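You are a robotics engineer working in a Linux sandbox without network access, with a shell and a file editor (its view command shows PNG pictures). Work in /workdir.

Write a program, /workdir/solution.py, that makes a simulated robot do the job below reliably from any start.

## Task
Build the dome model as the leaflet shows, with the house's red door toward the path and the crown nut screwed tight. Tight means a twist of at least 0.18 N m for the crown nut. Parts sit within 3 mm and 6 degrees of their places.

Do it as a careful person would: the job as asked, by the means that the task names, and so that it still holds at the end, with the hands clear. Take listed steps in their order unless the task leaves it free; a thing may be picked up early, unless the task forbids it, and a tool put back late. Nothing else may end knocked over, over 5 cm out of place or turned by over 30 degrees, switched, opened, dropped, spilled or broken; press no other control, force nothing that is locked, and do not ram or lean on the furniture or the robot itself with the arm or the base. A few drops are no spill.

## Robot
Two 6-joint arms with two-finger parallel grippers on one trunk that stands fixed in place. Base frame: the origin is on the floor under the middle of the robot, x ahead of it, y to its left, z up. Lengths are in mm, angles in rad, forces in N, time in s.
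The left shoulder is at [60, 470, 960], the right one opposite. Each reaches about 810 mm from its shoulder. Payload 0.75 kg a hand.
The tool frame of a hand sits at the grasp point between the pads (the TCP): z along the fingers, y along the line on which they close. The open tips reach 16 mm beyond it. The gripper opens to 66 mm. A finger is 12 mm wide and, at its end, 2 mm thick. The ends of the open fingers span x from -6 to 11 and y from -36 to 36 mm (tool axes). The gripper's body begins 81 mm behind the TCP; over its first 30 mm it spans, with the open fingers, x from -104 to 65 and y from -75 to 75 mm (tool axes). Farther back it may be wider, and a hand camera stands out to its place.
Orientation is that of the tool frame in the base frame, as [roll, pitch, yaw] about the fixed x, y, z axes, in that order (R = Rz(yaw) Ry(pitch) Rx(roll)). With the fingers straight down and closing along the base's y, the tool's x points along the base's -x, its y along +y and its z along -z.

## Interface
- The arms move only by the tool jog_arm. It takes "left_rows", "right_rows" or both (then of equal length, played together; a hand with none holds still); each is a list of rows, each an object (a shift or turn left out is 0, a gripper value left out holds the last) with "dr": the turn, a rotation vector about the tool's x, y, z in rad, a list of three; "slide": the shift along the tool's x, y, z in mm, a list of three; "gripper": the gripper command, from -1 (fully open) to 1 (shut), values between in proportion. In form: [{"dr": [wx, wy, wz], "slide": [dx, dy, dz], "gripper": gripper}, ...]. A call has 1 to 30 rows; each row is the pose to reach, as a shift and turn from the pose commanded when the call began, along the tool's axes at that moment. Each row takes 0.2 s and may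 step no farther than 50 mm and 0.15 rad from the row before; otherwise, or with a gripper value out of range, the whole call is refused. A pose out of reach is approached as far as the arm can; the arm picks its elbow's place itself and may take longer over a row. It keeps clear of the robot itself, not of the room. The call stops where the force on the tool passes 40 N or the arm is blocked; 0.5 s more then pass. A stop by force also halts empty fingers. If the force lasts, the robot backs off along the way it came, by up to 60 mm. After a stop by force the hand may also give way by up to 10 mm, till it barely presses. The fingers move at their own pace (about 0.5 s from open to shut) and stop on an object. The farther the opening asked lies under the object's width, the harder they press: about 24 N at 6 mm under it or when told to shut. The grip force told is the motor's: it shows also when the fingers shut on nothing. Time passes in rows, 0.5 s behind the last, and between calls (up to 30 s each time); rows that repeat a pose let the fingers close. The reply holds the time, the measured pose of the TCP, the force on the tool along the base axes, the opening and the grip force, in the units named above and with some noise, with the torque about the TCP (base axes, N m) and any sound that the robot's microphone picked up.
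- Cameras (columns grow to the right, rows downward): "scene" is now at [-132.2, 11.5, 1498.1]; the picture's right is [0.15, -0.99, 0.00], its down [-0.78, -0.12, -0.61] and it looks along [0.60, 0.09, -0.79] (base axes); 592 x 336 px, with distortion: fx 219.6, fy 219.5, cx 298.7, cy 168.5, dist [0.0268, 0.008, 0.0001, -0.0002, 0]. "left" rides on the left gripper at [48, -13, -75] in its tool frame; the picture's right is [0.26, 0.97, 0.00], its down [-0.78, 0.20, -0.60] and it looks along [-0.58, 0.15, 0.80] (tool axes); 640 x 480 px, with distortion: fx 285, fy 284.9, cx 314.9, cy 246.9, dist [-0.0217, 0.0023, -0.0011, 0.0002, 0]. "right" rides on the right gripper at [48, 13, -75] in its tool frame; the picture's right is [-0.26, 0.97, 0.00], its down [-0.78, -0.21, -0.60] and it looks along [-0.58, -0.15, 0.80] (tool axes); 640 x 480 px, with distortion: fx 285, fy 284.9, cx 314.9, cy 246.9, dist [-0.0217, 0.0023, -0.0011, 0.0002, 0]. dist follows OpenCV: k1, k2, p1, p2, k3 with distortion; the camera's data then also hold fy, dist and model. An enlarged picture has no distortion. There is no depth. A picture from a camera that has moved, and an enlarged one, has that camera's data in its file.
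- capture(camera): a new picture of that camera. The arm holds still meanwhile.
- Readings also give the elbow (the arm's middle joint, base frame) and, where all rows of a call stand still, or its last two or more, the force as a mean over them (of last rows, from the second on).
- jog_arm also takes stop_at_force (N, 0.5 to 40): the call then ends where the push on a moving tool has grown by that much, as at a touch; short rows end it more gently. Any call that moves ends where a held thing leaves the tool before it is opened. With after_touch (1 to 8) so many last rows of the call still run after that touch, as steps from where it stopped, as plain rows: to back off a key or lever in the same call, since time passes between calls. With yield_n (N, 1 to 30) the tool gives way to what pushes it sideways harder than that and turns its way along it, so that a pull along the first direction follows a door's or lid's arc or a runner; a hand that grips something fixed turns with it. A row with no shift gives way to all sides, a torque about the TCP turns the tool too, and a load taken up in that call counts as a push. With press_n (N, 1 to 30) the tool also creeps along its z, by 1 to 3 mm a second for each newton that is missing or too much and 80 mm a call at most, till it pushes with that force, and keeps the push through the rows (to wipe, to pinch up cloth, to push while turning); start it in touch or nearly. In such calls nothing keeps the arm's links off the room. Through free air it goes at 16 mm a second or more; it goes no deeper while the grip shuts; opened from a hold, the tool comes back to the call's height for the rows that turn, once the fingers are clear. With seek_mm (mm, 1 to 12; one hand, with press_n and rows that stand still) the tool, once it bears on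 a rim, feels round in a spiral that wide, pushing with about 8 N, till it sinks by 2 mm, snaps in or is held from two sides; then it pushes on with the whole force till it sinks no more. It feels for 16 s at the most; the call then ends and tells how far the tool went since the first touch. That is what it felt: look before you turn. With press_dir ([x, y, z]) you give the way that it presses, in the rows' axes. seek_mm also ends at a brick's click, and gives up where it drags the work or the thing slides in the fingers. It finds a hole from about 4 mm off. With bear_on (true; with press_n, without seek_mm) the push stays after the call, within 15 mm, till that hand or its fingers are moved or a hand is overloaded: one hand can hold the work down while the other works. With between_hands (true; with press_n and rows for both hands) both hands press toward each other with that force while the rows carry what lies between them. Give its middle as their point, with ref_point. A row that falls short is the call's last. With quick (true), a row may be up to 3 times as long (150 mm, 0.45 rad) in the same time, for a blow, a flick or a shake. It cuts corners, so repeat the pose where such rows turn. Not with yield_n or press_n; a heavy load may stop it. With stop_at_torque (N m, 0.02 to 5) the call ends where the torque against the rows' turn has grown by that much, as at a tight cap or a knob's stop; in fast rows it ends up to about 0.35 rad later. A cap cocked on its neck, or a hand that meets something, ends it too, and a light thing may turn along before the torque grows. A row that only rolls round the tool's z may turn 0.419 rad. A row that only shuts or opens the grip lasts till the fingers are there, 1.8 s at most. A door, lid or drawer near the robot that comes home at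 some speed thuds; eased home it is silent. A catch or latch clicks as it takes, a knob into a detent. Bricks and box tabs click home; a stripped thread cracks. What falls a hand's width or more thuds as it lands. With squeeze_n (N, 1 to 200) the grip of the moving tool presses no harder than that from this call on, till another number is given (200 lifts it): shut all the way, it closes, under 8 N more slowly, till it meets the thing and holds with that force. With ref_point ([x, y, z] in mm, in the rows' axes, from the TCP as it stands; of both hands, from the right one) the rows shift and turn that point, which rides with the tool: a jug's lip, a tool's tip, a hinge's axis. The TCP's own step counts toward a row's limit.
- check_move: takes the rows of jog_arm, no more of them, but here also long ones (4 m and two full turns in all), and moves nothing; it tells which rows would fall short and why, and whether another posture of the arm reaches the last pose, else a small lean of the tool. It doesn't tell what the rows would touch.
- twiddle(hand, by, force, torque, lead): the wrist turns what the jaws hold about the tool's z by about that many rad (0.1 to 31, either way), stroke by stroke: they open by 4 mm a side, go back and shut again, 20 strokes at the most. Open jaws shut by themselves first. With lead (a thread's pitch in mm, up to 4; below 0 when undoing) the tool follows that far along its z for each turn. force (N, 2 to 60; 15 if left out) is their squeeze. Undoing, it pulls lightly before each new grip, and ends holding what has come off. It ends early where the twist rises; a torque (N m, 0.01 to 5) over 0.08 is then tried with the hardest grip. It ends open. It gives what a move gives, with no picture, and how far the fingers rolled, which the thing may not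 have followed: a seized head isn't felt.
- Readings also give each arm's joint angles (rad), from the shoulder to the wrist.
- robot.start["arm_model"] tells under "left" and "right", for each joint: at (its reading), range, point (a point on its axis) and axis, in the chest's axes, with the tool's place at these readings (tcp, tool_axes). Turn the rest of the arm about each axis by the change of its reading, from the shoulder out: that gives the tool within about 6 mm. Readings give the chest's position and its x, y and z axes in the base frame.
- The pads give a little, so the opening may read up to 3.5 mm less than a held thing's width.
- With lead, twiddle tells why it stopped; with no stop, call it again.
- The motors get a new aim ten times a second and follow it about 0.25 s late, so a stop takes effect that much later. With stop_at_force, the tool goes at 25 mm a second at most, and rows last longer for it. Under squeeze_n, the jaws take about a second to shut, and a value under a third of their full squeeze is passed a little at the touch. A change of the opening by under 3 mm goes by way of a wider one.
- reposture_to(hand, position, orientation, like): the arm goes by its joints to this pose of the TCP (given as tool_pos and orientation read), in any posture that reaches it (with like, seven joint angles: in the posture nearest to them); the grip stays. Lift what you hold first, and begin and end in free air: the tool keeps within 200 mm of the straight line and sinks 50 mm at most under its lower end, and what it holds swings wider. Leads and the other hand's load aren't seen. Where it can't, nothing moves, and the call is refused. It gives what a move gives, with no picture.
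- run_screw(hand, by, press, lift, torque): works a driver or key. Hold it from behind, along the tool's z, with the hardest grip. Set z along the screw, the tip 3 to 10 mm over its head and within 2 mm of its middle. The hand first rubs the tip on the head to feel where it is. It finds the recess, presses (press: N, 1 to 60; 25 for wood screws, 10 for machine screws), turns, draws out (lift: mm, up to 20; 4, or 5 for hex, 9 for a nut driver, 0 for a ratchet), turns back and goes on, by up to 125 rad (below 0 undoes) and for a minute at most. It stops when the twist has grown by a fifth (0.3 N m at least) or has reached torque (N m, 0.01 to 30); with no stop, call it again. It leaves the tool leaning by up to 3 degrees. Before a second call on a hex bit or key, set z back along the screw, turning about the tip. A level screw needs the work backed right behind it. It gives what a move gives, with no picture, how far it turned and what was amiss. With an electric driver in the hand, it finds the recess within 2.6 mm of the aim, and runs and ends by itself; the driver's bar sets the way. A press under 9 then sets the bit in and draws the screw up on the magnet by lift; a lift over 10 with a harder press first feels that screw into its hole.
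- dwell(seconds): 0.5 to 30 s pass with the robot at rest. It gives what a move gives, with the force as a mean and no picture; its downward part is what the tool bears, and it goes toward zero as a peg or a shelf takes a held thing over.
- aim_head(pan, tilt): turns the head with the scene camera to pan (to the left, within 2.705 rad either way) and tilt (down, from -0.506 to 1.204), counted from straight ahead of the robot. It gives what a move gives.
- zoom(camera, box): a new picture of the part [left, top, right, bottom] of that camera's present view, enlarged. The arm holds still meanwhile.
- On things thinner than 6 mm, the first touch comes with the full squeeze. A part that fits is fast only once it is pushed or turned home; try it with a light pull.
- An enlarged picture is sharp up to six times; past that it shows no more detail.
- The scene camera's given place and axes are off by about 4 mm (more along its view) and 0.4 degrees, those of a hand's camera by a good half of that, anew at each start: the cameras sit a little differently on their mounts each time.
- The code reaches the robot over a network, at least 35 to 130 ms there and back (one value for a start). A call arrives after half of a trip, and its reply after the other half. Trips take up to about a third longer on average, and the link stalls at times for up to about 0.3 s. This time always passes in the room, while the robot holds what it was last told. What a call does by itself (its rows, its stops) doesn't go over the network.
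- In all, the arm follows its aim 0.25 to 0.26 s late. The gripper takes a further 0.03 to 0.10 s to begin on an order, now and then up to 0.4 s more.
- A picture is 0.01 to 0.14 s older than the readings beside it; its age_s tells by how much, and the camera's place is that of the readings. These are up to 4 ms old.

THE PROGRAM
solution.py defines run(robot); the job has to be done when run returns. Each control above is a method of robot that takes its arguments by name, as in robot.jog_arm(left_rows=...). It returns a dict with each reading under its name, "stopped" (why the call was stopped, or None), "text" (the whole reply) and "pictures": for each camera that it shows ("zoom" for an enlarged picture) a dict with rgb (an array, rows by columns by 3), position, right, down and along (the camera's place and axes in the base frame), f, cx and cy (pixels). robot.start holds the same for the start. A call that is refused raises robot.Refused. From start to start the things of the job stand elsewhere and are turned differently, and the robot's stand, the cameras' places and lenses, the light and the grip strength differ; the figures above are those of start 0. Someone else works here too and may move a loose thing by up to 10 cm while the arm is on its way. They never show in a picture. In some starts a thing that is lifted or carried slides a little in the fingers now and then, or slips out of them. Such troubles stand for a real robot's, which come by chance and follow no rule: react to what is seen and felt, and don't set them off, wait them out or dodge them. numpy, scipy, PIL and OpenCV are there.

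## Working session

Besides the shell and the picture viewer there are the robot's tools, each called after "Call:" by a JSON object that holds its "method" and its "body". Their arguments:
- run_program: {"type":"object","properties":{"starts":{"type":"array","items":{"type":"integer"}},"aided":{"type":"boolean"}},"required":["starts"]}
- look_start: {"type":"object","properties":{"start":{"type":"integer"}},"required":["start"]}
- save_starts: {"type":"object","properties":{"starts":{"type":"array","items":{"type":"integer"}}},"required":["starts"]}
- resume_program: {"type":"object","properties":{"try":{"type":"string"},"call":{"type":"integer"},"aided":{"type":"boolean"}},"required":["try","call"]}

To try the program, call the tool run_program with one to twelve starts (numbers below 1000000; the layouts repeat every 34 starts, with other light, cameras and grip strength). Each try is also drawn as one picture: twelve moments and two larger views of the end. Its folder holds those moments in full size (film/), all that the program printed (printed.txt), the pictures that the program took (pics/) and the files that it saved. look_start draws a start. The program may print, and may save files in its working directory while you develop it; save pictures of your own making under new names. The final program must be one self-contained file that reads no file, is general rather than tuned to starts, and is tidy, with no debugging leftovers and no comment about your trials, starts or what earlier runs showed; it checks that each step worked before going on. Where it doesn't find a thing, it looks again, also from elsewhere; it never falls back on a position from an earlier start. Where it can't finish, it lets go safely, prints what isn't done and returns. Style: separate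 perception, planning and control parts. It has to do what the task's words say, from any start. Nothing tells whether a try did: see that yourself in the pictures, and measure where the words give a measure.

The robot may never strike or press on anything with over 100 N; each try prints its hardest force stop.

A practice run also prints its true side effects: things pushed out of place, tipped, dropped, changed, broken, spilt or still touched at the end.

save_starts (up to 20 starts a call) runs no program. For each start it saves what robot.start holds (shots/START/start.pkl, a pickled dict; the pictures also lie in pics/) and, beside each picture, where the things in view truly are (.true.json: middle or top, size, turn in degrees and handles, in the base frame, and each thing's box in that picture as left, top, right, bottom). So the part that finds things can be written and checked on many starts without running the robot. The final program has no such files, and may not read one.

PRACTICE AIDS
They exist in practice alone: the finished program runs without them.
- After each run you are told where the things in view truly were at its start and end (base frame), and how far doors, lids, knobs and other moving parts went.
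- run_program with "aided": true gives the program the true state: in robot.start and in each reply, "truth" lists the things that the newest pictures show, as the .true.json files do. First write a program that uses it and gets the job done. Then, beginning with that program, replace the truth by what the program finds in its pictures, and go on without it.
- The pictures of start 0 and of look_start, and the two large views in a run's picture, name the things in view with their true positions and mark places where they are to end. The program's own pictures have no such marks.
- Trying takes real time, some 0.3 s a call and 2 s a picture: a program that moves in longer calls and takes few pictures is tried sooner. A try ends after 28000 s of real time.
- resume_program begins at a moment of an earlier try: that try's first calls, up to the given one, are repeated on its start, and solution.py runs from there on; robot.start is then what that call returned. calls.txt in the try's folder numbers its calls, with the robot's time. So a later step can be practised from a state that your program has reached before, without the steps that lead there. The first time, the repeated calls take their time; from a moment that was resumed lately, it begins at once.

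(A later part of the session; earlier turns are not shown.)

```bash
cd /workdir; cat src/f_belief.py src/g_find.py
```

```text
# =============================================================================
# Perception: what is known about the arms, the cameras and the things
# =============================================================================

def spread(shift, turn):
    """Standard deviations of a twist; each argument is one number or three, the turn in degrees."""
    return np.concatenate([np.broadcast_to(shift, 3), np.broadcast_to(turn, 3) * DEG])


class Frame:
    """A pose that is known in a parent frame, up to a small twist."""

    def __init__(self, parent, local, index):
        self.parent, self.local, self.index = parent, local, index

    @property
    def pose(self):
        return self.local if self.parent is None else self.parent.pose @ self.local

    def jacobian(self, size):
        """The twist of this frame, in its own axes, for each unknown."""
        J = np.zeros((6, size)) if self.parent is None else adjoint(inv(self.local)) @ self.parent.jacobian(size)
        J[:, self.index] += np.eye(6)
        return J

    def state(self):
        return self.local

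    def restore(self, state, step):
        self.local = state @ from_twist(step[self.index])


class Thing(Frame):
    """A frame with a shape. It counts as long as it is found, together with all that it stands on."""

    def __init__(self, parent, local, index, shape):
        super().__init__(parent, local, index)
        self.shape, self.mesh, self.found = shape, shape.mesh, False

    @property
    def carriers(self):
        return [self.parent, *self.parent.carriers] if isinstance(self.parent, Thing) else []

    @property
    def known(self):
        return all(thing.found for thing in [self, *self.carriers])

    @property
    def middle(self):
        return apply(self.pose, self.shape.centre)


class ArmFrame:
    """Where a tool truly is: its joints differ from their readings by an offset, a sag and some play."""

    OFFSET = np.full(6, 0.022)
    SAG = np.array([0, 0.003, 0.004, 0.01, 0.015, 0.01])
    PLAY = np.array([1.3, 1.3, 1.6, 2.5, 2.5, 2.5]) * 1e-3

    def __init__(self, side, index):
        self.side, self.index = side, index
        self.errors = np.zeros((3, 6))
        self.read = self.load = None
        self.width = 66.0

    def error(self, load):
        return self.errors[0] + self.errors[1] * load + self.errors[2]

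    @property
    def joints(self):
        return self.read + self.error(self.load)

    @property
    def pose(self):
        return tool_pose(self.side, self.joints)

    def reading_for(self, joints):
        """What the motors read when the joints truly stand so."""
        return joints - self.error(arm_load(self.side, joints))

    def jacobian(self, size):
        J, A = np.zeros((6, size)), arm_jacobian(self.side, self.joints)
        J[:, self.index] = np.hstack([A, A * self.load, A])
        return J

    def state(self):
        return self.errors

    def restore(self, state, step):
        self.errors = state + step[self.index].reshape(3, 6)


class Belief:
    """A Kalman filter over all frames."""

    def __init__(self, start, lenses):
        self.frames = []
        self.P = np.zeros((0, 0))
        self.arms, self.cameras, self.mounts, self.biases = {}, {}, {}, {}
        for side in SIDES:
            arm = self.arms[side] = ArmFrame(side, self.grow(np.r_[ArmFrame.OFFSET, ArmFrame.SAG, ArmFrame.PLAY]))
            self.frames.append(arm)
            T, told = read_pose(start, side), lenses[side].told
            self.mounts[side] = pose(CAMERA_AT[side], (inv(T) @ told)[:3, :3])
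            self.biases[side] = told[:3, 3] - apply(T, CAMERA_AT[side])
            self.cameras[side] = self.add(arm)
            self.put(self.cameras[side], arm, self.mounts[side], spread(3.0, 0.25))
        self.cameras["scene"], self.table = self.add(None), self.add(None)
        self.kit = [self.add(self.table, shape) for shape in KIT]
        self.base, self.rack = self.kit[:2]
        for k, rib in enumerate(self.all_of(RIB)):
            self.put(rib, self.rack, pose((0, (k - 2.5) * RACK_PITCH, PLATE), rot_z(np.pi)), spread((1, 1, 0.3), 1))
        self.take_readings(start)

    @property
    def things(self):
        return [thing for thing in self.kit if thing.known]

    @property
    def missing(self):
        return [thing for thing in self.kit if not thing.found]

    def all_of(self, shape):
        return [thing for thing in self.kit if thing.shape is shape]

    def grow(self, sigmas):
        size = len(self.P)
        self.P = np.pad(self.P, (0, len(sigmas)))
        index = np.arange(size, len(self.P))
        self.P[index, index] = np.square(sigmas)
        return index

    def add(self, parent, shape=None):
        index = self.grow(np.zeros(6))
        frame = Frame(parent, np.eye(4), index) if shape is None else Thing(parent, np.eye(4), index, shape)
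        self.frames.append(frame)
        return frame

    def mount_scene(self, lens):
        self.mounts["scene"] = lens.told
        self.put(self.cameras["scene"], None, lens.told, spread((4, 4, 6), 0.45))

    def put(self, frame, parent, local, sigmas):
        """Forgets what was known of a frame and gives it a new pose."""
        frame.parent, frame.local, frame.found = parent, local, True
        self.P[frame.index] = self.P[:, frame.index] = 0
        self.loosen(frame, sigmas)

    def loosen(self, frame, sigmas, at=None):
        """Lets a frame have moved by so much, along the axes of a pose in it."""
        A = np.eye(6) if at is None else adjoint(at)
        self.P[np.ix_(frame.index, frame.index)] += (A * np.square(sigmas)) @ A.T

    def attach(self, frame, parent):
        """Hands a frame over to another parent, where it is."""
        F = np.eye(len(self.P))
        F[frame.index] = self.relative(frame, parent)
        frame.parent, frame.local = parent, inv(parent.pose) @ frame.pose
        self.P = F @ self.P @ F.T

    def lose(self, thing):
        if thing.parent in self.arms.values():
            self.attach(thing, self.table)
        thing.found = False

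    def held(self, arm):
        return [thing for thing in self.things if thing.parent is arm]

    def relative(self, frame, other):
        """The twist of a frame against another, in its own axes, for each unknown."""
        size = len(self.P)
        return frame.jacobian(size) - adjoint(inv(frame.pose) @ other.pose) @ other.jacobian(size)

    def covariance(self, frame, other, point=(0, 0, 0)):
        """Covariance, along the base axes, of a point of a frame against another frame."""
        J = frame.pose[:3, :3] @ np.c_[np.eye(3), -skew(point)] @ self.relative(frame, other)
        return J @ self.P @ J.T

    def doubt(self, frame, other, point=(0, 0, 0)):
        """Its standard deviation in the worst direction."""
        return float(np.sqrt(max(np.linalg.eigvalsh(self.covariance(frame, other, point))[-1], 0)))

    def take_readings(self, reply):
        """Follows the arms to their new readings; the farther they went, the less is known of their play."""
        for side, arm in self.arms.items():
            read = solve_joints(side, read_pose(reply, side))
            if arm.read is not None:
                moved = np.abs(read - arm.read).max()
                kept, play = np.exp(-moved / 0.8 - 0.03 * min(moved / 0.01, 1)), arm.index[12:]
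                arm.errors = arm.errors * [[1], [1], [kept]]
                self.P[play] *= kept
                self.P[:, play] *= kept
                self.P[play, play] += (1 - kept ** 2) * ArmFrame.PLAY ** 2
            arm.read, arm.load, arm.width = read, arm_load(side, read), float(reply[side + "_width"])

    def take_camera(self, name, picture):
        """Gives the pose of a picture in its camera's frame; an arm may have crept since its reading."""
        told = self.mounts[name]
        if name in self.arms:
            arm = self.arms[name]
            T = tool_pose(name, arm.read)
            told = T @ told
            arm.read = solve_joints(name, shifted(T, picture.told[:3, 3] - told[:3, 3] - self.biases[name]))
        return pose(R=told[:3, :3].T @ picture.told[:3, :3])

    def snapshot(self):
        return [frame.state() for frame in self.frames]

    def restore(self, snapshot, step=None):
        step = np.zeros(len(self.P)) if step is None else step
        for frame, state in zip(self.frames, snapshot):
            frame.restore(state, step)

    def robot_items(self):
        """The meshes of both arms with their poses; a camera's own housing comes under its name."""
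        items = []
        for side, arm in self.arms.items():
            T = arm.pose
            items += [(FINGERS[sign], T @ pose((0, sign * arm.width / 2, 0)), None) for sign in (1, -1)]
            items += [(HAND_MESH, T, None), (CAMERA_MESH[side], T, side)]
            items += [(LINK_MESH, link, None) for link in link_poses(side, arm.joints)]
        return items

    def items(self, camera_name):
        """All that a camera may see."""
        return ([(thing.mesh, thing.pose) for thing in self.things]
                + [(mesh, T) for mesh, T, owner in self.robot_items() if owner != camera_name])


def read_pose(reply, side):
    return pose(reply[side + "_tool_pos"], Rotation.from_euler("xyz", reply[side + "_orientation"]).as_matrix())


# =============================================================================
# Perception: fitting the belief to a picture
# =============================================================================

LEAST_QUALITY = {NUT.mesh: 0.25, HOUSE.mesh: 0.35, TREE.mesh: 0.35}


class Finger:
    """A finger as something to be fitted."""

    def __init__(self, arm, sign):
        self.arm, self.mesh, self.local = arm, FINGERS[sign], pose((0, sign * arm.width / 2, 0))

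    @property
    def pose(self):
        return self.arm.pose @ self.local

    def jacobian(self, size):
        return adjoint(inv(self.local)) @ self.arm.jacobian(size)


class Match:
    """The edges of one thing in one picture, and how they move with the unknowns."""

    def __init__(self, fit, drawing, thing):
        self.thing = thing
        self.T = inv(fit.camera_pose) @ thing.pose
        self.edges = Edges(drawing, thing.mesh, self.T)
        self.link = fit.belief.relative(thing, fit.camera)
        self.quality = self.overall = 0.0
        if len(self.edges):
            self.J = self.edges.jacobian(self.T)[1]
            self.middle = self.edges.points.mean(0)

    def __len__(self):
        return len(self.edges)

    @property
    def good(self):
        return self.quality > LEAST_QUALITY.get(self.thing.mesh, 0.45)

    def plain_count(self):
        return int(self.edges.plain.sum())

    def pixel_doubt(self, P):
        """Standard deviation of the edges' offsets in the picture."""
        variance = np.einsum("ni,ij,nj->n", self.J, self.link @ P @ self.link.T, self.J)
        return float(np.sqrt(max(np.percentile(variance, 85), 0)))

    def shift_link(self):
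        """The shift of the thing's middle in the picture, for each unknown."""
        x, y, z = apply(self.T, self.middle)
        lens = self.edges.picture.f / z * np.array([[1, 0, -x / z], [0, 1, -y / z]])
        return lens @ self.T[:3, :3] @ np.c_[np.eye(3), -skew(self.middle)] @ self.link

    def best_shift(self, mean, covariance):
        """Slides the edges over the picture; gives the best shift, its step and how well it matched."""
        edges = self.edges
        reach = np.minimum(3.5 * np.sqrt(np.diag(covariance)) + 2, 160)
        step = max(1.5, reach.max() / 22)
        shifts = np.stack(np.meshgrid(*[np.arange(-r, r + step, step) for r in reach]), -1).reshape(-1, 2)
        penalty = np.einsum("ni,ij,nj->n", shifts, np.linalg.inv(covariance + np.eye(2)), shifts)
        shifts, penalty = shifts[penalty < 13] + mean, penalty[penalty < 13]
        chosen = np.flatnonzero(edges.plain) if self.plain_count() >= 15 else np.arange(len(edges))
        chosen = chosen[::1 + len(chosen) // 110]
        at, gap = edges.pixel[chosen, None] + shifts, edges.normal[chosen, None] * (0.7 * step + 1.5)
        score = edges.strength(edges.picture.colours(at - gap), edges.picture.colours(at + gap), chosen).mean(0)
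        best = np.argmax(score - 0.008 * penalty)
        return shifts[best], step, score[best]

    def information(self, step, sigma):
        """What the edges say about the unknowns after a step; errors that all edges share limit it."""
        gap, weight = settle(self.J @ (self.link @ step), self.places, self.strengths, sigma)
        plain = self.edges.plain
        self.overall = float(weight.mean())
        self.quality = float(weight[plain].mean()) if plain.sum() >= 10 else self.overall
        weight = weight * np.where(plain, 1, 0.5) / max(sigma, 1.0) ** 2
        H, b = self.J.T @ (self.J * weight[:, None]), self.J.T @ (weight * gap)
        seen = apply(self.T, self.middle)
        ray, distance = self.T[:3, :3].T @ unit(seen), norm(seen)
        shared = np.diag(spread(np.hypot(0.08, 0.2 * distance / self.edges.picture.f), 0.12) ** 2)
        shared[:3, :3] += np.outer(ray, ray) * (distance * (0.001 + 0.25 / (self.edges.pixel.std(0).max() + 1))) ** 2
        A = adjoint(pose(self.middle))
        damp = np.linalg.inv(np.eye(6) + H @ A @ shared @ A.T)
        return self.link.T @ damp @ H @ self.link, self.link.T @ damp @ b


class Fit:
    """Corrects the belief by one picture; results holds the match of each thing in view."""

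    def __init__(self, belief, name, picture):
        self.belief, self.name, self.picture = belief, name, picture
        self.camera, self.turn = belief.cameras[name], belief.take_camera(name, picture)
        self.results = {}

    @property
    def camera_pose(self):
        return self.camera.pose @ self.turn

    def matches(self, things):
        drawing = Drawing(self.picture, self.camera_pose, self.belief.items(self.name))
        found = [Match(self, drawing, thing) for thing in things if self.in_view(thing)]
        return sorted([match for match in found if len(match) >= 14], key=lambda match: -match.plain_count())

    def in_view(self, thing):
        points = apply(inv(self.camera_pose) @ thing.pose, thing.mesh.points)
        pixels = self.picture.project(points[points[:, 2] > NEAR])
        return len(pixels) > 0 and np.all(pixels.max(0) > 0) and np.all(pixels.min(0) < self.picture.size)

    def slide(self, matches):
        """A first, coarse step; gives it with the covariance that is left."""
        step, P = np.zeros(len(self.belief.P)), self.belief.P
        for match in matches:
            link = match.shift_link()
            covariance = link @ P @ link.T
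            if np.trace(covariance) > 5:
                shift, grain, score = match.best_shift(link @ step, covariance)
                if score > 0.25:
                    gain = P @ link.T @ np.linalg.inv(covariance + np.eye(2) * (0.5 * grain + 0.7) ** 2)
                    step, P = step + gain @ (shift - link @ step), P - gain @ link @ P
< truncated lines 354-364 >
...atches:
                more_H, more_b = match.information(more, 0.9 * (match.reach / 1.6) ** share)
                H, b = H + more_H, b + more_b
            P = np.linalg.solve(np.eye(len(H)) + prior @ H, prior)
            more = P @ (b + H @ (step + more)) - step
        return step + more, (P + P.T) / 2, max(np.abs(m.J @ (m.link @ more)).max() for m in matches)

    def run(self, things, rounds=4):
        belief, before = self.belief, self.belief.snapshot()
        matches = self.matches(things)
        step, P = self.slide(matches)
        stale = step.any()
        for _ in range(rounds):
            if stale:
                belief.restore(before, step)
                matches = self.matches(things)
            if not matches:
                break
            step, P, moved = self.refine(matches, step, P)
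            if moved < 3:
                break
            stale = True
        self.results.update({match.thing: match for match in matches})
        good = [match.thing for match in matches if match.good]
        if good and len(good) == len(matches):
            belief.restore(before, step)
            belief.P = P
            return self
        belief.restore(before)
        return self.run(good, rounds) if good else self

    def blotchiness(self, thing):
        """How far a thing's pixels are from the colours and the shading that its faces should have."""
        mesh, picture = thing.mesh, self.picture
        drawing = Drawing(picture, self.camera_pose, [(mesh, thing.pose), *self.belief.items(self.name)])
        shown = cv2.erode((drawing.item[drawing.face] == 0).astype(np.uint8), np.ones((3, 3))) > 0
        faces, colours = drawing.face[shown] - 1, picture.smooth[shown] * picture.gain
        if len(faces) < 20:
            return 1.0
        materials, light = mesh.materials[faces], light_of(colours)
        terms = np.c_[materials[:, None] == np.unique(materials), mesh.normals[faces]]
        shading = light - terms @ np.linalg.lstsq(terms, light, rcond=None)[0]
        hues = hue_of(colours) - HUES[materials]
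        return float(np.sqrt(np.mean(shading ** 2 + 0.2 * ((hues - np.median(hues, axis=0)) ** 2).sum(1))))

    def surroundings(self, thing):
        """The colours, as they are in the picture, of the table round a thing."""
        edges = self.results[thing].edges
        sides = edges.pixel[:, None] + np.array([-8, -5, 5, 8])[:, None] * edges.normal[:, None]
        return self.picture.colours(sides)[np.repeat(~edges.hues.any(2), 2, axis=1)] / self.picture.gain

    def showed(self, thing, least):
        """The thing should show with at least so many plain edge points."""
        return thing in self.results and self.results[thing].plain_count() >= least

    def saw(self, thing, least=20):
        return self.showed(thing, least) and self.results[thing].good

    def missed(self, thing, least=25):
        """The thing should have shown, and there is hardly a trace of it."""
        return self.showed(thing, least) and self.results[thing].quality < 0.17
# =============================================================================
# Perception: finding things whose pose is not known
# =============================================================================

COLOURED = np.flatnonzero((np.linalg.norm(HUES, axis=1) > 0.3) & (BRIGHTNESS > 50))


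def likeness(hues, material):
    """How like a coloured material each of some hues is, from 0 to 1."""
    own, size = HUES[material], norm(HUES[material])
    along, across = hues @ own / size ** 2, hues @ (own[1], -own[0]) / size
    return np.clip(np.minimum(4 * along - 1.4, 4.5 - 2.5 * along), 0, 1) / (1 + (across / (0.09 + 0.1 * size)) ** 4)


@functools.lru_cache(None)
def rest_poses(shape):
    """The ways in which a shape can stand or lie on the plane z = 0, with its middle over the origin; upright first."""
    points, weight = shape.mesh.points, shape.cloud.mean(0)
    hull, downs = ConvexHull(points), [] if shape is RIB else [-UP]
    turns = [rot_z(k * 2 * np.pi / (shape.symmetry or 60)) for k in range(shape.symmetry or 60)]
    for plane in hull.equations if shape not in (BASE, RACK, HOOP) else ():
        down, height = plane[:3], -(plane[:3] @ weight + plane[3])
        under = weight + down * height
        stable = (hull.equations @ np.append(under, 1)).max() < 1e-3 and (shape is not RIB or abs(down[1]) > 0.9)
        if stable and all((turn @ down) @ other < 0.97 for turn in turns for other in downs):
            downs.append(down)
    tilts = [np.diag([1.0, -1, -1]) if down[2] > 0.9999 else turn_between(down, -UP) for down in downs]
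    return [pose((*-(R @ shape.centre)[:2], -(points @ R[2]).min()), R) for R in tilts]


def support_height(belief, point):
    """How high above the table a thing stands at a point."""
    if belief.base.known and norm(apply(inv(belief.base.pose), point)[:2]) < BASE_RADIUS:
        return TURF
    xy = apply(inv(belief.rack.pose), point)[:2]
    return PLATE * (belief.rack.known and any(np.all((low < xy + 7) & (xy - 7 < high)) for low, high in RACK_PLATES))


class Search:
    """Looks for a thing in a picture by its colours and outline, where the known things do not explain them."""

    def __init__(self, belief, name, picture):
        self.belief, self.picture = belief, picture
        self.camera = belief.cameras[name].pose @ belief.take_camera(name, picture)
        self.known = Drawing(picture, self.camera, belief.items(name))
        self.hues = hue_of(picture.smooth * picture.gain)

    def explained(self, material):
        """Where a known thing of about this colour shows."""
        alike = likeness(HUES, material) > 0.15
        return cv2.dilate(alike[self.known.material[self.known.face]].astype(np.uint8), np.ones((5, 5))) > 0

    def blobs(self, shape):
        """The pixels of each patch in the colour of a shape, the largest first."""
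        material = MATERIALS.index(shape.material)
        mask = (likeness(self.hues, material) > 0.5) & ~self.explained(material)
        mask = cv2.morphologyEx(mask.astype(np.uint8), cv2.MORPH_CLOSE, np.ones((3, 3)))
        _, labels, stats, _ = cv2.connectedComponentsWithStats(mask)
        largest = 1 + np.argsort(-stats[1:, cv2.CC_STAT_AREA])[:25]
        return [np.argwhere(labels == i)[:, ::-1] for i in largest if stats[i, cv2.CC_STAT_AREA] > 12]

    def at_height(self, rays, z):
        """Where rays in the base's axes meet a level plane."""
        return self.camera[:3, 3] + rays * (z - self.camera[2, 3]) / np.minimum(rays[..., 2:], -0.02)

    def rays(self, pixels):
        return self.picture.rays(pixels) @ self.camera[:3, :3].T

    def turf_middle(self):
        """The middle of the largest patch of turf, at the distance at which it has the turf's size."""
        for pixels in self.blobs(BASE)[:1]:
            eye = self.camera[:3, 3]
            offsets = self.at_height(self.rays(pixels), eye[2] - 100) - eye
            middle, radius = cv2.minEnclosingCircle(offsets[:, :2].astype(np.float32))
            return eye + np.append(middle, -100) * (BASE_RADIUS - 5) / radius
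        return None

    def spots(self, shape):
        """Points on the table at which there is enough of a shape's colour."""
        spots, table = [], self.belief.table.pose[:3, 3]
        for pixels in self.blobs(shape):
            middle = (pixels.min(0) + pixels.max(0)) / 2
            point = self.at_height(self.rays(middle), table[2] + min(shape.centre[2], 60))
            area = len(pixels) * (norm(point - self.camera[:3, 3]) / self.picture.f) ** 2
            within = 170 < point[0] < table[0] + 280 and abs(point[1] - table[1]) < 720
            if within and area > 120 and all(norm(point - spot) > 0.5 * shape.radius for spot in spots):
                spots.append(point)
        return spots

    def window(self, point, radius, size, materials):
        """A view straight at a ball of twice a radius: its lens, its pose and the evidence for each material.

        The evidence is 1 where the colour shows, -1 where it lacks and 0 where the picture cannot tell.
        """
        ray = point - self.camera[:3, 3]
        view = pose(self.camera[:3, 3], turn_between(self.camera[:3, 2], unit(ray)) @ self.camera[:3, :3])
        lens = Lens((4 * size + 1,) * 2, size * norm(ray) / radius, (2 * size,) * 2)
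        rays = lens.rays(np.moveaxis(np.indices(lens.size)[::-1], 0, -1)) @ (inv(self.camera) @ view)[:3, :3].T
        pixels = self.picture.project(rays)
        index, hues = self.known.index(pixels), hue_of(self.picture.colours(pixels))
        depth = apply(inv(self.camera), point)[2] - 0.4 * radius
        shows = self.picture.inside(pixels) & (self.known.nearness[index] * depth < 1)
        evidence = {}
        for material in materials:
            shown = np.where(shows, 2 * likeness(hues, material) - 1, 0)
            evidence[material] = np.where(self.explained(material)[index], np.minimum(shown, 0), shown).astype(np.float32)
        return lens, view, evidence

    def best_of(self, thing, rest, point, yaws):
        """Slides the outlines of a thing, turned by each yaw, over the picture: (score, yaw, its middle)."""
        belief, shape = self.belief, thing.shape
        riders = [other for other in belief.kit if thing in other.carriers and other.found]
        parts = [(part.mesh, inv(thing.pose) @ part.pose) for part in [thing, *riders]]
        materials = np.intersect1d(np.concatenate([mesh.materials for mesh, _ in parts]), COLOURED)
        floor = belief.table.pose[2, 3] + support_height(belief, point) * (shape not in (BASE, RACK))
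        point = self.at_height(point - self.camera[:3, 3], floor + apply(rest, shape.centre)[2])
        size = 50 if shape.radius > 70 else 26
        lens, view, evidence = self.window(point, 1.1 * shape.radius + 4, size, materials)
        small = Lens((2 * size + 1,) * 2, lens.f, (size, size))
        any_colour = np.maximum(np.maximum.reduce(list(evidence.values())), 0)
        best = (-np.inf, 0.0, point)
        for yaw in yaws:
            T = pose((*point[:2], floor), rot_z(yaw)) @ rest
            drawing = Drawing(small, view, [(mesh, T @ local) for mesh, local in parts])
            shown, covered = drawing.material[drawing.face], (drawing.face > 0).astype(np.uint8)
            rim = cv2.dilate(covered, np.ones((9, 9))) - cv2.dilate(covered, np.ones((3, 3)))
            pairs = [(-any_colour, rim)] + [(evidence[material], shown == material) for material in materials]
            scores = sum(cv2.matchTemplate(image, mask.astype(np.float32), cv2.TM_CCORR) for image, mask in pairs)
            _, score, _, at = cv2.minMaxLoc(scores)
            score /= np.isin(shown, materials).sum() + 1
            if score > best[0]:
                best = (score, yaw, self.at_height(view[:3, :3] @ lens.rays(np.add(at, size)), point[2]))
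        return best

    def guesses(self, thing, point, rests):
        """For each way of resting, the best (score, pose) of a thing near a point."""
        shape, guesses = thing.shape, []
        for rest in rests:
            symmetry = shape.symmetry if abs(rest[2, 2]) > 0.999 else 1
            yaws = np.arange(0, 360 / symmetry, 10) * DEG if symmetry else np.zeros(1)
            score, yaw, middle = self.best_of(thing, rest, point, yaws)
            if score > -0.1:
                score, yaw, middle = self.best_of(thing, rest, middle, yaw + np.arange(-4, 5) * 3 * DEG if symmetry else yaws)
            guesses.append((score, pose(middle - apply(rest, shape.centre)[2] * UP, rot_z(yaw)) @ rest))
        return guesses


def try_poses(belief, name, picture, thing, parent, trials):
    """Fits a thing to a picture from several poses and keeps the best fit that holds; tells whether one did.

    A trial is a score, a pose, how doubtful that is, and the axes of this doubt.
    """
    before, P, was = belief.snapshot(), belief.P, (thing.parent, thing.found)
    best, outcome = -np.inf, None
    for score, T, sigmas, axes in trials:
        belief.P = P.copy()
        belief.put(thing, parent, inv(parent.pose) @ T, np.zeros(6))
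        belief.loosen(thing, sigmas, inv(T) @ axes)
        fit = Fit(belief, name, picture).run([thing])
        if fit.saw(thing, 14):
            match = fit.results[thing]
            score += match.overall if thing.shape is MAST else match.quality - 5 * fit.blotchiness(thing)
            if score > best:
                best, outcome = score, (belief.snapshot(), belief.P)
        belief.restore(before)
    thing.parent, thing.found = (parent, True) if outcome else was
    state, belief.P = outcome or (before, P)
    belief.restore(state)
    return outcome is not None


def admit(belief, name, picture, thing, guesses):
    """Takes a thing as found on the table if one of the best guesses of its pose holds; tells whether one did.

    Colours do not tell how the mast is turned about its shaft, nor which end of the house is which.
    """
    floor = 0.1 if thing.shape in (BASE, RACK) else 3
    least, trials = max(0.25, max(score for score, _ in guesses) - 0.15), []
    for score, T in guesses:
        tilt, middle = floor / 3 if T[2, 2] > 0.999 else 3, pose(apply(T, thing.shape.centre))
        poses = {MAST: [T @ pose(R=rot_z(turn)) for turn in np.arange(0, 60, 12) * DEG],
                 HOUSE: [T, middle @ pose(R=rot_z(np.pi)) @ inv(middle) @ T]}.get(thing.shape, [T])
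        trials += [(score, T, spread((5, 5, floor), (tilt, tilt, 5)), middle) for T in poses if score > least]
    return try_poses(belief, name, picture, thing, belief.table, trials)


def find_in_fingers(belief, picture, thing):
    """Finds a held thing that has swung round the line between the fingers; tells whether it could."""
    arm = thing.parent
    pad = arm.pose @ pose(PAD)
    trials = [(-0.2 * abs(turn), pad @ pose(R=rot_y(turn)) @ inv(pad) @ thing.pose, spread((5, 1, 5), (2, 5, 2)), pad)
              for turn in np.arange(-40, 50, 10) * DEG]
    return try_poses(belief, arm.side, picture, thing, arm, trials)


def door_side(fit, house):
    """1 if a picture shows the door where it is believed to be, -1 if on the other side, 0 if it cannot tell."""
    drawing = Drawing(fit.picture, fit.camera_pose, fit.belief.items(fit.name))
    T = inv(fit.camera_pose) @ house.pose
    for side in (1, -1):
        points = apply(T, [(x, -17 * side, z) for x in (-3, 0, 3) for z in range(10, 24, 2)])
        pixels = fit.picture.project(points)
        free = fit.picture.inside(pixels) & (np.abs(1 / (drawing.nearness[drawing.index(pixels)] + 1e-9) - points[:, 2]) < 5)
        if side * T[:3, 1] @ unit(points[0]) > 0.2 and free.sum() >= 9:
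            hues = hue_of(fit.picture.colours(pixels[None, free]))
            red, yellow = (likeness(hues, MATERIALS.index(name)).mean() for name in ("red", "yellow"))
            if abs(red - yellow) > 0.5:
                return side if red > yellow else -side
    return 0
```

```bash
cd /workdir; cat src/j_motion.py src/k_skills.py
```

```text
# =============================================================================
# Control: moving a hand and taking pictures
# =============================================================================

class Setback(Exception):
    """A step did not work out."""


class Link:
    """The robot's calls; each reply brings the belief up to date."""

    def __init__(self, robot, belief, reply):
        self.robot, self.belief, self.reply = robot, belief, reply

    def call(self, name, **arguments):
        try:
            reply = getattr(self.robot, name)(**arguments)
        except self.robot.Refused as refusal:
            raise Setback(f"{name} was refused: {refusal}") from refusal
        if "left_width" in reply:
            self.reply = reply
            self.belief.take_readings(reply)
        return reply


def finger_command(width):
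    return float(np.clip(1 - 2 * width / OPEN, -1, 1))


def eased(path, stride=48.0):
    """Rows along a path in joint space that start and end slowly."""
    path = np.array(path)
    along = np.concatenate([[0], np.cumsum(np.linalg.norm(np.diff(path, axis=0) * PathFinder.SCALE, axis=1) + 1e-6)])
    stops = [0.0]
    while stops[-1] < along[-1]:
        stops.append(stops[-1] + min(stride, stride / 4 + 0.55 * min(stops[-1], along[-1] - stops[-1] - stride / 4)))
    return np.array([np.interp(stops[1:], along, column) for column in path.T]).T


def short_steps(start, aims):
    """Poses that lead through some aims in steps that one row may take."""
    steps = []
    for aim in aims:
        change = to_twist(inv(start) @ aim)
        count = int(max(norm(change[:3]) / 47, norm(change[3:]) / 0.125)) + 1
        steps += [between(start, aim, (k + 1) / count) for k in range(count)]
        start = aim
    return steps


class Hand:
    """Moves one arm. Its joints sag under their load and trail their command by some play, so the
    command leads the wanted pose by both, and by a trim that is learnt from the readings."""

    GIVE = np.array([0, 2.7, 2.4, 10, 10, 0]) * 1e-3
    PLAY = np.array([2.3, 4.0, 8.0, 3.5, 3.3, 2.5]) * 1e-3
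    PLAY_PER_LOAD = np.array([0, 1.4, 0, 0, 0, 0]) * 1e-3
    STIFFNESS = np.array([43, 265, 227, 78, 37, 10.4])
    RUN_UP = np.array([5, 14, 14, 8, 8, 8]) * 1e-3
    FULL_SQUEEZE = 200

    def __init__(self, link, side):
        self.link, self.side, self.arm = link, side, link.belief.arms[side]
        self.aim, self.lost = tool_pose(side, self.arm.read), True
        self.trim, self.trend = np.zeros(6), np.zeros(6)
        self.span, self.gripping, self.squeeze = OPEN, False, self.FULL_SQUEEZE

    @property
    def load(self):
        """The thing in the fingers, if any."""
        return next(iter(self.link.belief.held(self.arm)), None)

    @property
    def hold(self):
        return Hold(self.side, inv(self.load.local), self.span)

    def lead(self, read):
        load = arm_load(self.side, read)
        return (self.PLAY + self.PLAY_PER_LOAD * np.abs(load)) * self.trend - self.GIVE * load

    def regain_aim(self):
        """Sets the command afresh to where the tool is; it must be in free air."""
        self.trim, self.trend = np.zeros(6), np.zeros(6)
        aim = tool_pose(self.side, self.arm.read + self.lead(self.arm.read))
        self.link.call("reposture_to", hand=self.side, position=aim[:3, 3].tolist(),
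                       orientation=Rotation.from_matrix(aim[:3, :3]).as_euler("xyz").tolist())
        self.aim, self.lost = aim, False

    def send(self, aims, gripper=None, squeeze=FULL_SQUEEZE):
        """Takes the command through some poses, in as few calls as it can.

        A stop for a thing having left the tool counts only where the fingers have lost their load.
        """
        aims, options, partings = list(aims), {}, 0
        if gripper is not None:
            self.gripping = gripper == 1
        if gripper == 1 and squeeze != self.squeeze:
            self.squeeze = options["squeeze_n"] = squeeze
        while aims:
            aims = short_steps(self.aim, aims)
            twists = [to_twist(inv(self.aim) @ aim) for aim in aims[:30]]
            twists = itertools.takewhile(lambda twist: norm(twist[3:]) < 1.9, twists)
            rows = [{"slide": twist[:3].tolist(), "dr": twist[3:].tolist()} for twist in twists]
            if gripper is not None:
                rows[0]["gripper"] = gripper
            reply = self.link.call("jog_arm", **{self.side + "_rows": rows}, **options)
            trouble = "out of reach" if "out of reach" in reply else reply["stopped"]
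            parting = re.search(r"row (\d+).*left the tool", trouble or "")
            if not trouble:
                self.aim, aims = aims[len(rows) - 1], aims[len(rows):]
            elif parting and partings < 3 and (self.load is None or self.arm.width > 2):
                partings += 1
                self.aim, aims = tool_pose(self.side, self.arm.read), aims[min(int(parting[1]), len(aims) - 1):]
            else:
                self.aim, self.lost = tool_pose(self.side, self.arm.read), True
                raise Setback(f"the {self.side} arm stopped: {trouble}")

    def play(self, joints, learn=True, torques=None, wait=False, **options):
        """Moves the joints through a list of true angles, one row for each, with more torques on them if given.

        With wait, the fingers move first.
        """
        reads = [self.arm.reading_for(q) for q in joints]
        pushes = np.zeros((len(reads), 6)) if torques is None else torques / self.STIFFNESS
        aims, last = [self.aim] * wait, self.arm.read
        for read, push in zip(reads, pushes):
            moving = np.abs(read - last) > 1.5e-3
            self.trend = np.where(moving, np.sign(read - last), self.trend)
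            last = np.where(moving, read, last)
            aims.append(tool_pose(self.side, read + self.lead(read) + self.trim + push))
        self.send(aims, **options)
        if learn:
            self.trim = np.clip(self.trim + 0.55 * (reads[-1] - self.arm.read), -0.04, 0.04)

    def follow(self, tools, **options):
        """Moves the tool through a list of true poses."""
        joints = solve_joints(self.side, np.array(tools))
        if joint_room(joints).min() < -0.12:
            raise Setback(f"the {self.side} arm does not reach there")
        self.play(joints, **options)

    def glide(self, T, stride=12.0, **options):
        """Moves the tool in a straight line to a true pose, slowing down at the end."""
        start = self.arm.pose
        change = to_twist(inv(start) @ T)
        length, left = max(norm(change[:3]), 200 * norm(change[3:])), [0.0]
        while left[-1] + min(stride, 3 + left[-1]) < length - 2:
            left.append(left[-1] + min(stride, 3 + left[-1]))
        self.follow([between(start, T, 1 - distance / (length + 1e-6)) for distance in left[::-1]], **options)

    def run_up(self, start, T):
        """Goes back to a start and comes from there, so that each joint ends on a known side of its play."""
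        first, last = solve_joints(self.side, np.array([start, T]))
        way = np.where(np.abs(last - first) > 2e-3, np.sign(last - first), np.where(self.trend < 0, -1, 1))
        first = last - way * np.maximum(np.abs(last - first), self.RUN_UP)
        self.play([first + (last - first) * share for share in (0.5, 0, 0, 0.35, 0.65, 0.85, 1)])

    def carry_on(self, tools):
        """Moves the command as a list of poses moves from its first, so that no joint crosses its play unasked."""
        joints = solve_joints(self.side, np.array(tools))
        commands = solve_joints(self.side, self.aim) + joints[1:] - joints[0]
        self.send([tool_pose(self.side, q) for q in commands])

    def rock(self, T, point, down, sideways, turns=2):
        """With the tool at T, presses a point of what it holds down and round about, by so many newtons."""
        q = solve_joints(self.side, T)
        forces = [sideways * heading(a) - down * UP for a in np.arange(8 * turns) * np.pi / 4]
        forces = np.array([-0.5 * down * UP] + forces + [-down * UP, -0.3 * down * UP])
        self.play([q] * len(forces), learn=False, torques=forces @ levers(self.side, q, point).T)

    def set_fingers(self, width):
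        self.send([self.aim], gripper=finger_command(width))
        return self.arm.width


class Eyes:
    """Takes enlarged pictures and fits the belief to them."""

    def __init__(self, link, lenses):
        self.link, self.belief, self.lenses = link, link.belief, lenses

    def aim_head(self, pan, tilt):
        self.link.call("aim_head", pan=pan, tilt=tilt)
        self.lenses["scene"] = Picture(self.link.call("capture", camera="scene")["pictures"]["scene"]).balance()
        self.belief.mount_scene(self.lenses["scene"])

    def take(self, name, point=None, radius=None):
        """A picture of a ball round a point, as far as the camera sees it; the whole view if none is given."""
        lens = self.lenses[name]
        half, middle = lens.size / 2, lens.size / 2
        if point is not None:
            seen = apply(inv(self.belief.cameras[name].pose), point)
            if seen[2] > NEAR:
                half = half * np.clip(lens.f * radius * norm(seen) / seen[2] ** 2 / half[1], 1 / 6, 1)
                middle = np.clip(lens.project(seen), half, lens.size - half)
        box = np.concatenate([middle - half, middle + half]).round().astype(int).tolist()
        picture = Picture(self.link.call("zoom", camera=name, box=box)["pictures"]["zoom"])
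        picture.gain = lens.gain
        return picture

    def look(self, name, things, point=None, radius=None):
        """Fits some things to a new picture. The table round the base tells a hand camera's colour cast."""
        fit = Fit(self.belief, name, self.take(name, point, radius)).run(things)
        if name in SIDES and fit.saw(self.belief.base, 100):
            self.lenses[name].balance(fit.surroundings(self.belief.base))
        return fit
# =============================================================================
# Control: getting about, picking up and handing over
# =============================================================================

class Skills:
    """What the two hands can do."""

    def __init__(self, link, eyes):
        self.link, self.eyes, self.belief = link, eyes, link.belief
        self.hands = {side: Hand(link, side) for side in SIDES}
        self.upset = set()

    # -- getting about ---------------------------------------------------------

    def space(self, side):
        return Space(self.belief, side, [self.belief.arms[OTHER[side]].joints])

    def try_move(self, hand, goal, width=None):
        """Takes an arm through free air to some joint angles, if there is a way; its fingers may move meanwhile."""
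        if hand.lost:
            hand.regain_aim()
        load = hand.load
        cloud = None if load is None else apply(load.local, thinned(load.shape.cloud, 9.0))
        path = PathFinder(self.space(hand.side), hand.arm.joints, goal, max(width or 0, hand.arm.width), cloud).find()
        if path is not None:
            hand.play(eased(path), gripper=None if width is None else finger_command(width))
            self.check_hold(hand)
        return path is not None

    def move(self, hand, goal, width=None):
        """Likewise; the other arm gives way if it has to."""
        other = self.hands[OTHER[hand.side]]
        if not self.try_move(hand, goal, width):
            if not (other.load is None and self.rest(other.side) and self.try_move(hand, goal, width)):
                raise Setback(f"there is no way for the {hand.side} arm")

    def rest(self, side):
        """Takes an arm to its rest posture; tells whether it had to move."""
        hand, goal = self.hands[side], rest_joints(side)
        if np.abs(hand.arm.joints - goal).max() < 0.1:
            return False
        if not self.try_move(hand, goal):
            raise Setback(f"there is no way to rest the {side} arm")
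        return True

    def make_room(self, side, tools):
        """Rests the other arm if it is near any of these tool poses."""
        other = self.belief.arms[OTHER[side]]
        mine = np.concatenate([arm_cloud(side, solve_joints(side, T), OPEN) for T in tools])
        if cKDTree(mine).query(arm_cloud(other.side, other.joints, OPEN))[0].min() < 70:
            self.rest(other.side)

    def watch(self, side, targets, preference, postures=None, skip=(), **choices):
        """Puts a free hand where its camera sees some points; tells whether it could.

        It keeps clear of the other arm in each of some postures, and looks past it in the first of them.
        """
        postures = [self.belief.arms[OTHER[side]].joints] if postures is None else postures
        space, sight = Space(self.belief, side, postures), Space(self.belief, side, postures[:1], skip)
        views = viewpoints(self.belief, space, sight, targets, preference, **choices)
        return any(self.try_move(self.hands[side], q, OPEN) for q in itertools.islice(views, 4))

    def withdraw(self, hand):
        """Takes a hand away from whatever it may be touching."""
        space, T, load = self.space(hand.side), hand.arm.pose, hand.load
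        if load is not None:
            if min(space.load_gap(apply(load.pose, load.shape.cloud)), space.hand_gap(T, hand.arm.width)) < 12:
                hand.glide(lifted(T, LIFT), 7, learn=False)
        elif hand.gripping or space.hand_gap(T, hand.arm.width) < 12:
            hand.set_fingers(loosened(hand.arm.width))
            hand.glide(way_out(space, T, hand.arm.width), learn=False)

    # -- holding ---------------------------------------------------------------

    def check_hold(self, hand):
        thing = hand.load
        if thing is not None and hand.arm.width < 2:
            self.belief.lose(thing)
            raise Setback(f"the {thing.shape.name} slipped out of the fingers")

    def slacken(self, thing, shift, turn):
        """Allows for a thing having moved in the fingers, most easily round the line between them."""
        sigmas = spread((shift, 0.5 * shift, shift), (0.5 * turn, turn, 0.5 * turn))
        self.belief.loosen(thing, sigmas, inv(thing.local) @ pose(PAD))

    def jolted(self):
        """Allows for the loose base having been pushed."""
        self.belief.loosen(self.belief.base, spread((1, 1, 0), (0, 0, 0.5)))

    def see_load(self, hand, shift, turn, more=()):
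        """Measures how a thing lies in the fingers."""
        self.check_hold(hand)
        thing = hand.load
        for scale in (1, 4):
            self.slacken(thing, shift * scale, turn * scale)
            fit = self.eyes.look(hand.side, [thing, *more])
            if fit.saw(thing):
                return True
        return fit.showed(thing, 20) and find_in_fingers(self.belief, fit.picture, thing)

    def close_on(self, hand, thing, hold):
        """From the doorstep of a grasp: looks, closes in and shuts the fingers."""
        def goal():
            return thing.pose @ hold.tool

        def on_the_mark():
            return np.all(np.abs(apply(inv(hand.arm.pose) @ goal(), PAD) - PAD) < (2.5, 1.5, 2.0))

        if not self.eyes.look(hand.side, self.belief.things).saw(thing, 14):
            self.belief.loosen(thing, spread(6, 4), pose(thing.shape.centre))
            if not self.eyes.look(hand.side, [thing]).saw(thing, 14):
                raise Setback(f"the {hand.side} hand does not see the {thing.shape.name} where it was")
        hand.glide(backed(goal(), 40), 20)
        hand.glide(backed(goal(), 22))
        self.belief.loosen(thing, spread(0.7, 0.7))
        if not self.eyes.look(hand.side, [thing], apply(goal(), PAD), 75).saw(thing):
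            raise Setback(f"the {hand.side} hand lost sight of the {thing.shape.name}")
        self.upset.add(thing)
        hand.glide(goal())
        for _ in range(3):
            if not on_the_mark():
                hand.run_up(backed(goal(), 20), goal())
        width = hand.set_fingers(0)
        if not max(hold.width - 6, 2) < width < hold.width + 5:
            raise Setback(f"the {hand.side} fingers did not close on the {thing.shape.name} as planned")
        self.belief.attach(thing, hand.arm)
        hand.span = hold.width

    def let_go(self, hand):
        """Opens the fingers and draws them back."""
        hand.set_fingers(loosened(hand.arm.width))
        hand.glide(backed(hand.arm.pose, BACK), learn=False)

    def pick_up(self, thing, hold):
        hand, T = self.hands[hold.side], thing.pose @ hold.tool
        self.make_room(hand.side, [T, doorstep(T), lifted(T, 80)])
        self.move(hand, solve_joints(hand.side, doorstep(T)), opening(hold.width))
        self.belief.loosen(thing, spread((2, 2, 0.2), (0.2, 0.2, 2)), inv(thing.pose) @ pose(thing.middle))
        self.close_on(hand, thing, hold)
        hand.glide(lifted(hand.arm.pose, LIFT), 7)
        self.see_load(hand, 1.5, 3)

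    def hand_over(self, giver, hold, meeting):
        thing, taker = giver.load, self.hands[hold.side]
        self.make_room(giver.side, [meeting @ inv(thing.local)])
        self.move(giver, solve_joints(giver.side, meeting @ inv(thing.local)))
        self.see_load(giver, 0.5, 1)
        self.move(taker, solve_joints(taker.side, backed(thing.pose @ hold.tool, BACK)), opening(hold.width))
        self.close_on(taker, thing, hold)
        self.let_go(giver)
        self.see_load(taker, 1.5, 3)

    def set_down(self, hand, T):
        """Stands the held thing on the table or the turf."""
        thing, base = hand.load, self.belief.base
        local = inv(base.pose) @ T

        def tool(height):
            return lifted(base.pose @ local, height) @ inv(thing.local)

        self.make_room(hand.side, [tool(0), tool(90)])
        self.move(hand, solve_joints(hand.side, tool(LIFT)))
        self.see_load(hand, 0.5, 1, [base])
        hand.glide(tool(14))
        hand.glide(tool(4))
        hand.glide(tool(-1.0), 3, learn=False)
        self.belief.attach(thing, self.belief.table)
        self.let_go(hand)
        self.belief.loosen(thing, spread(1.5, 2), pose(thing.shape.centre))
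        self.eyes.look(hand.side, [thing, base])
```

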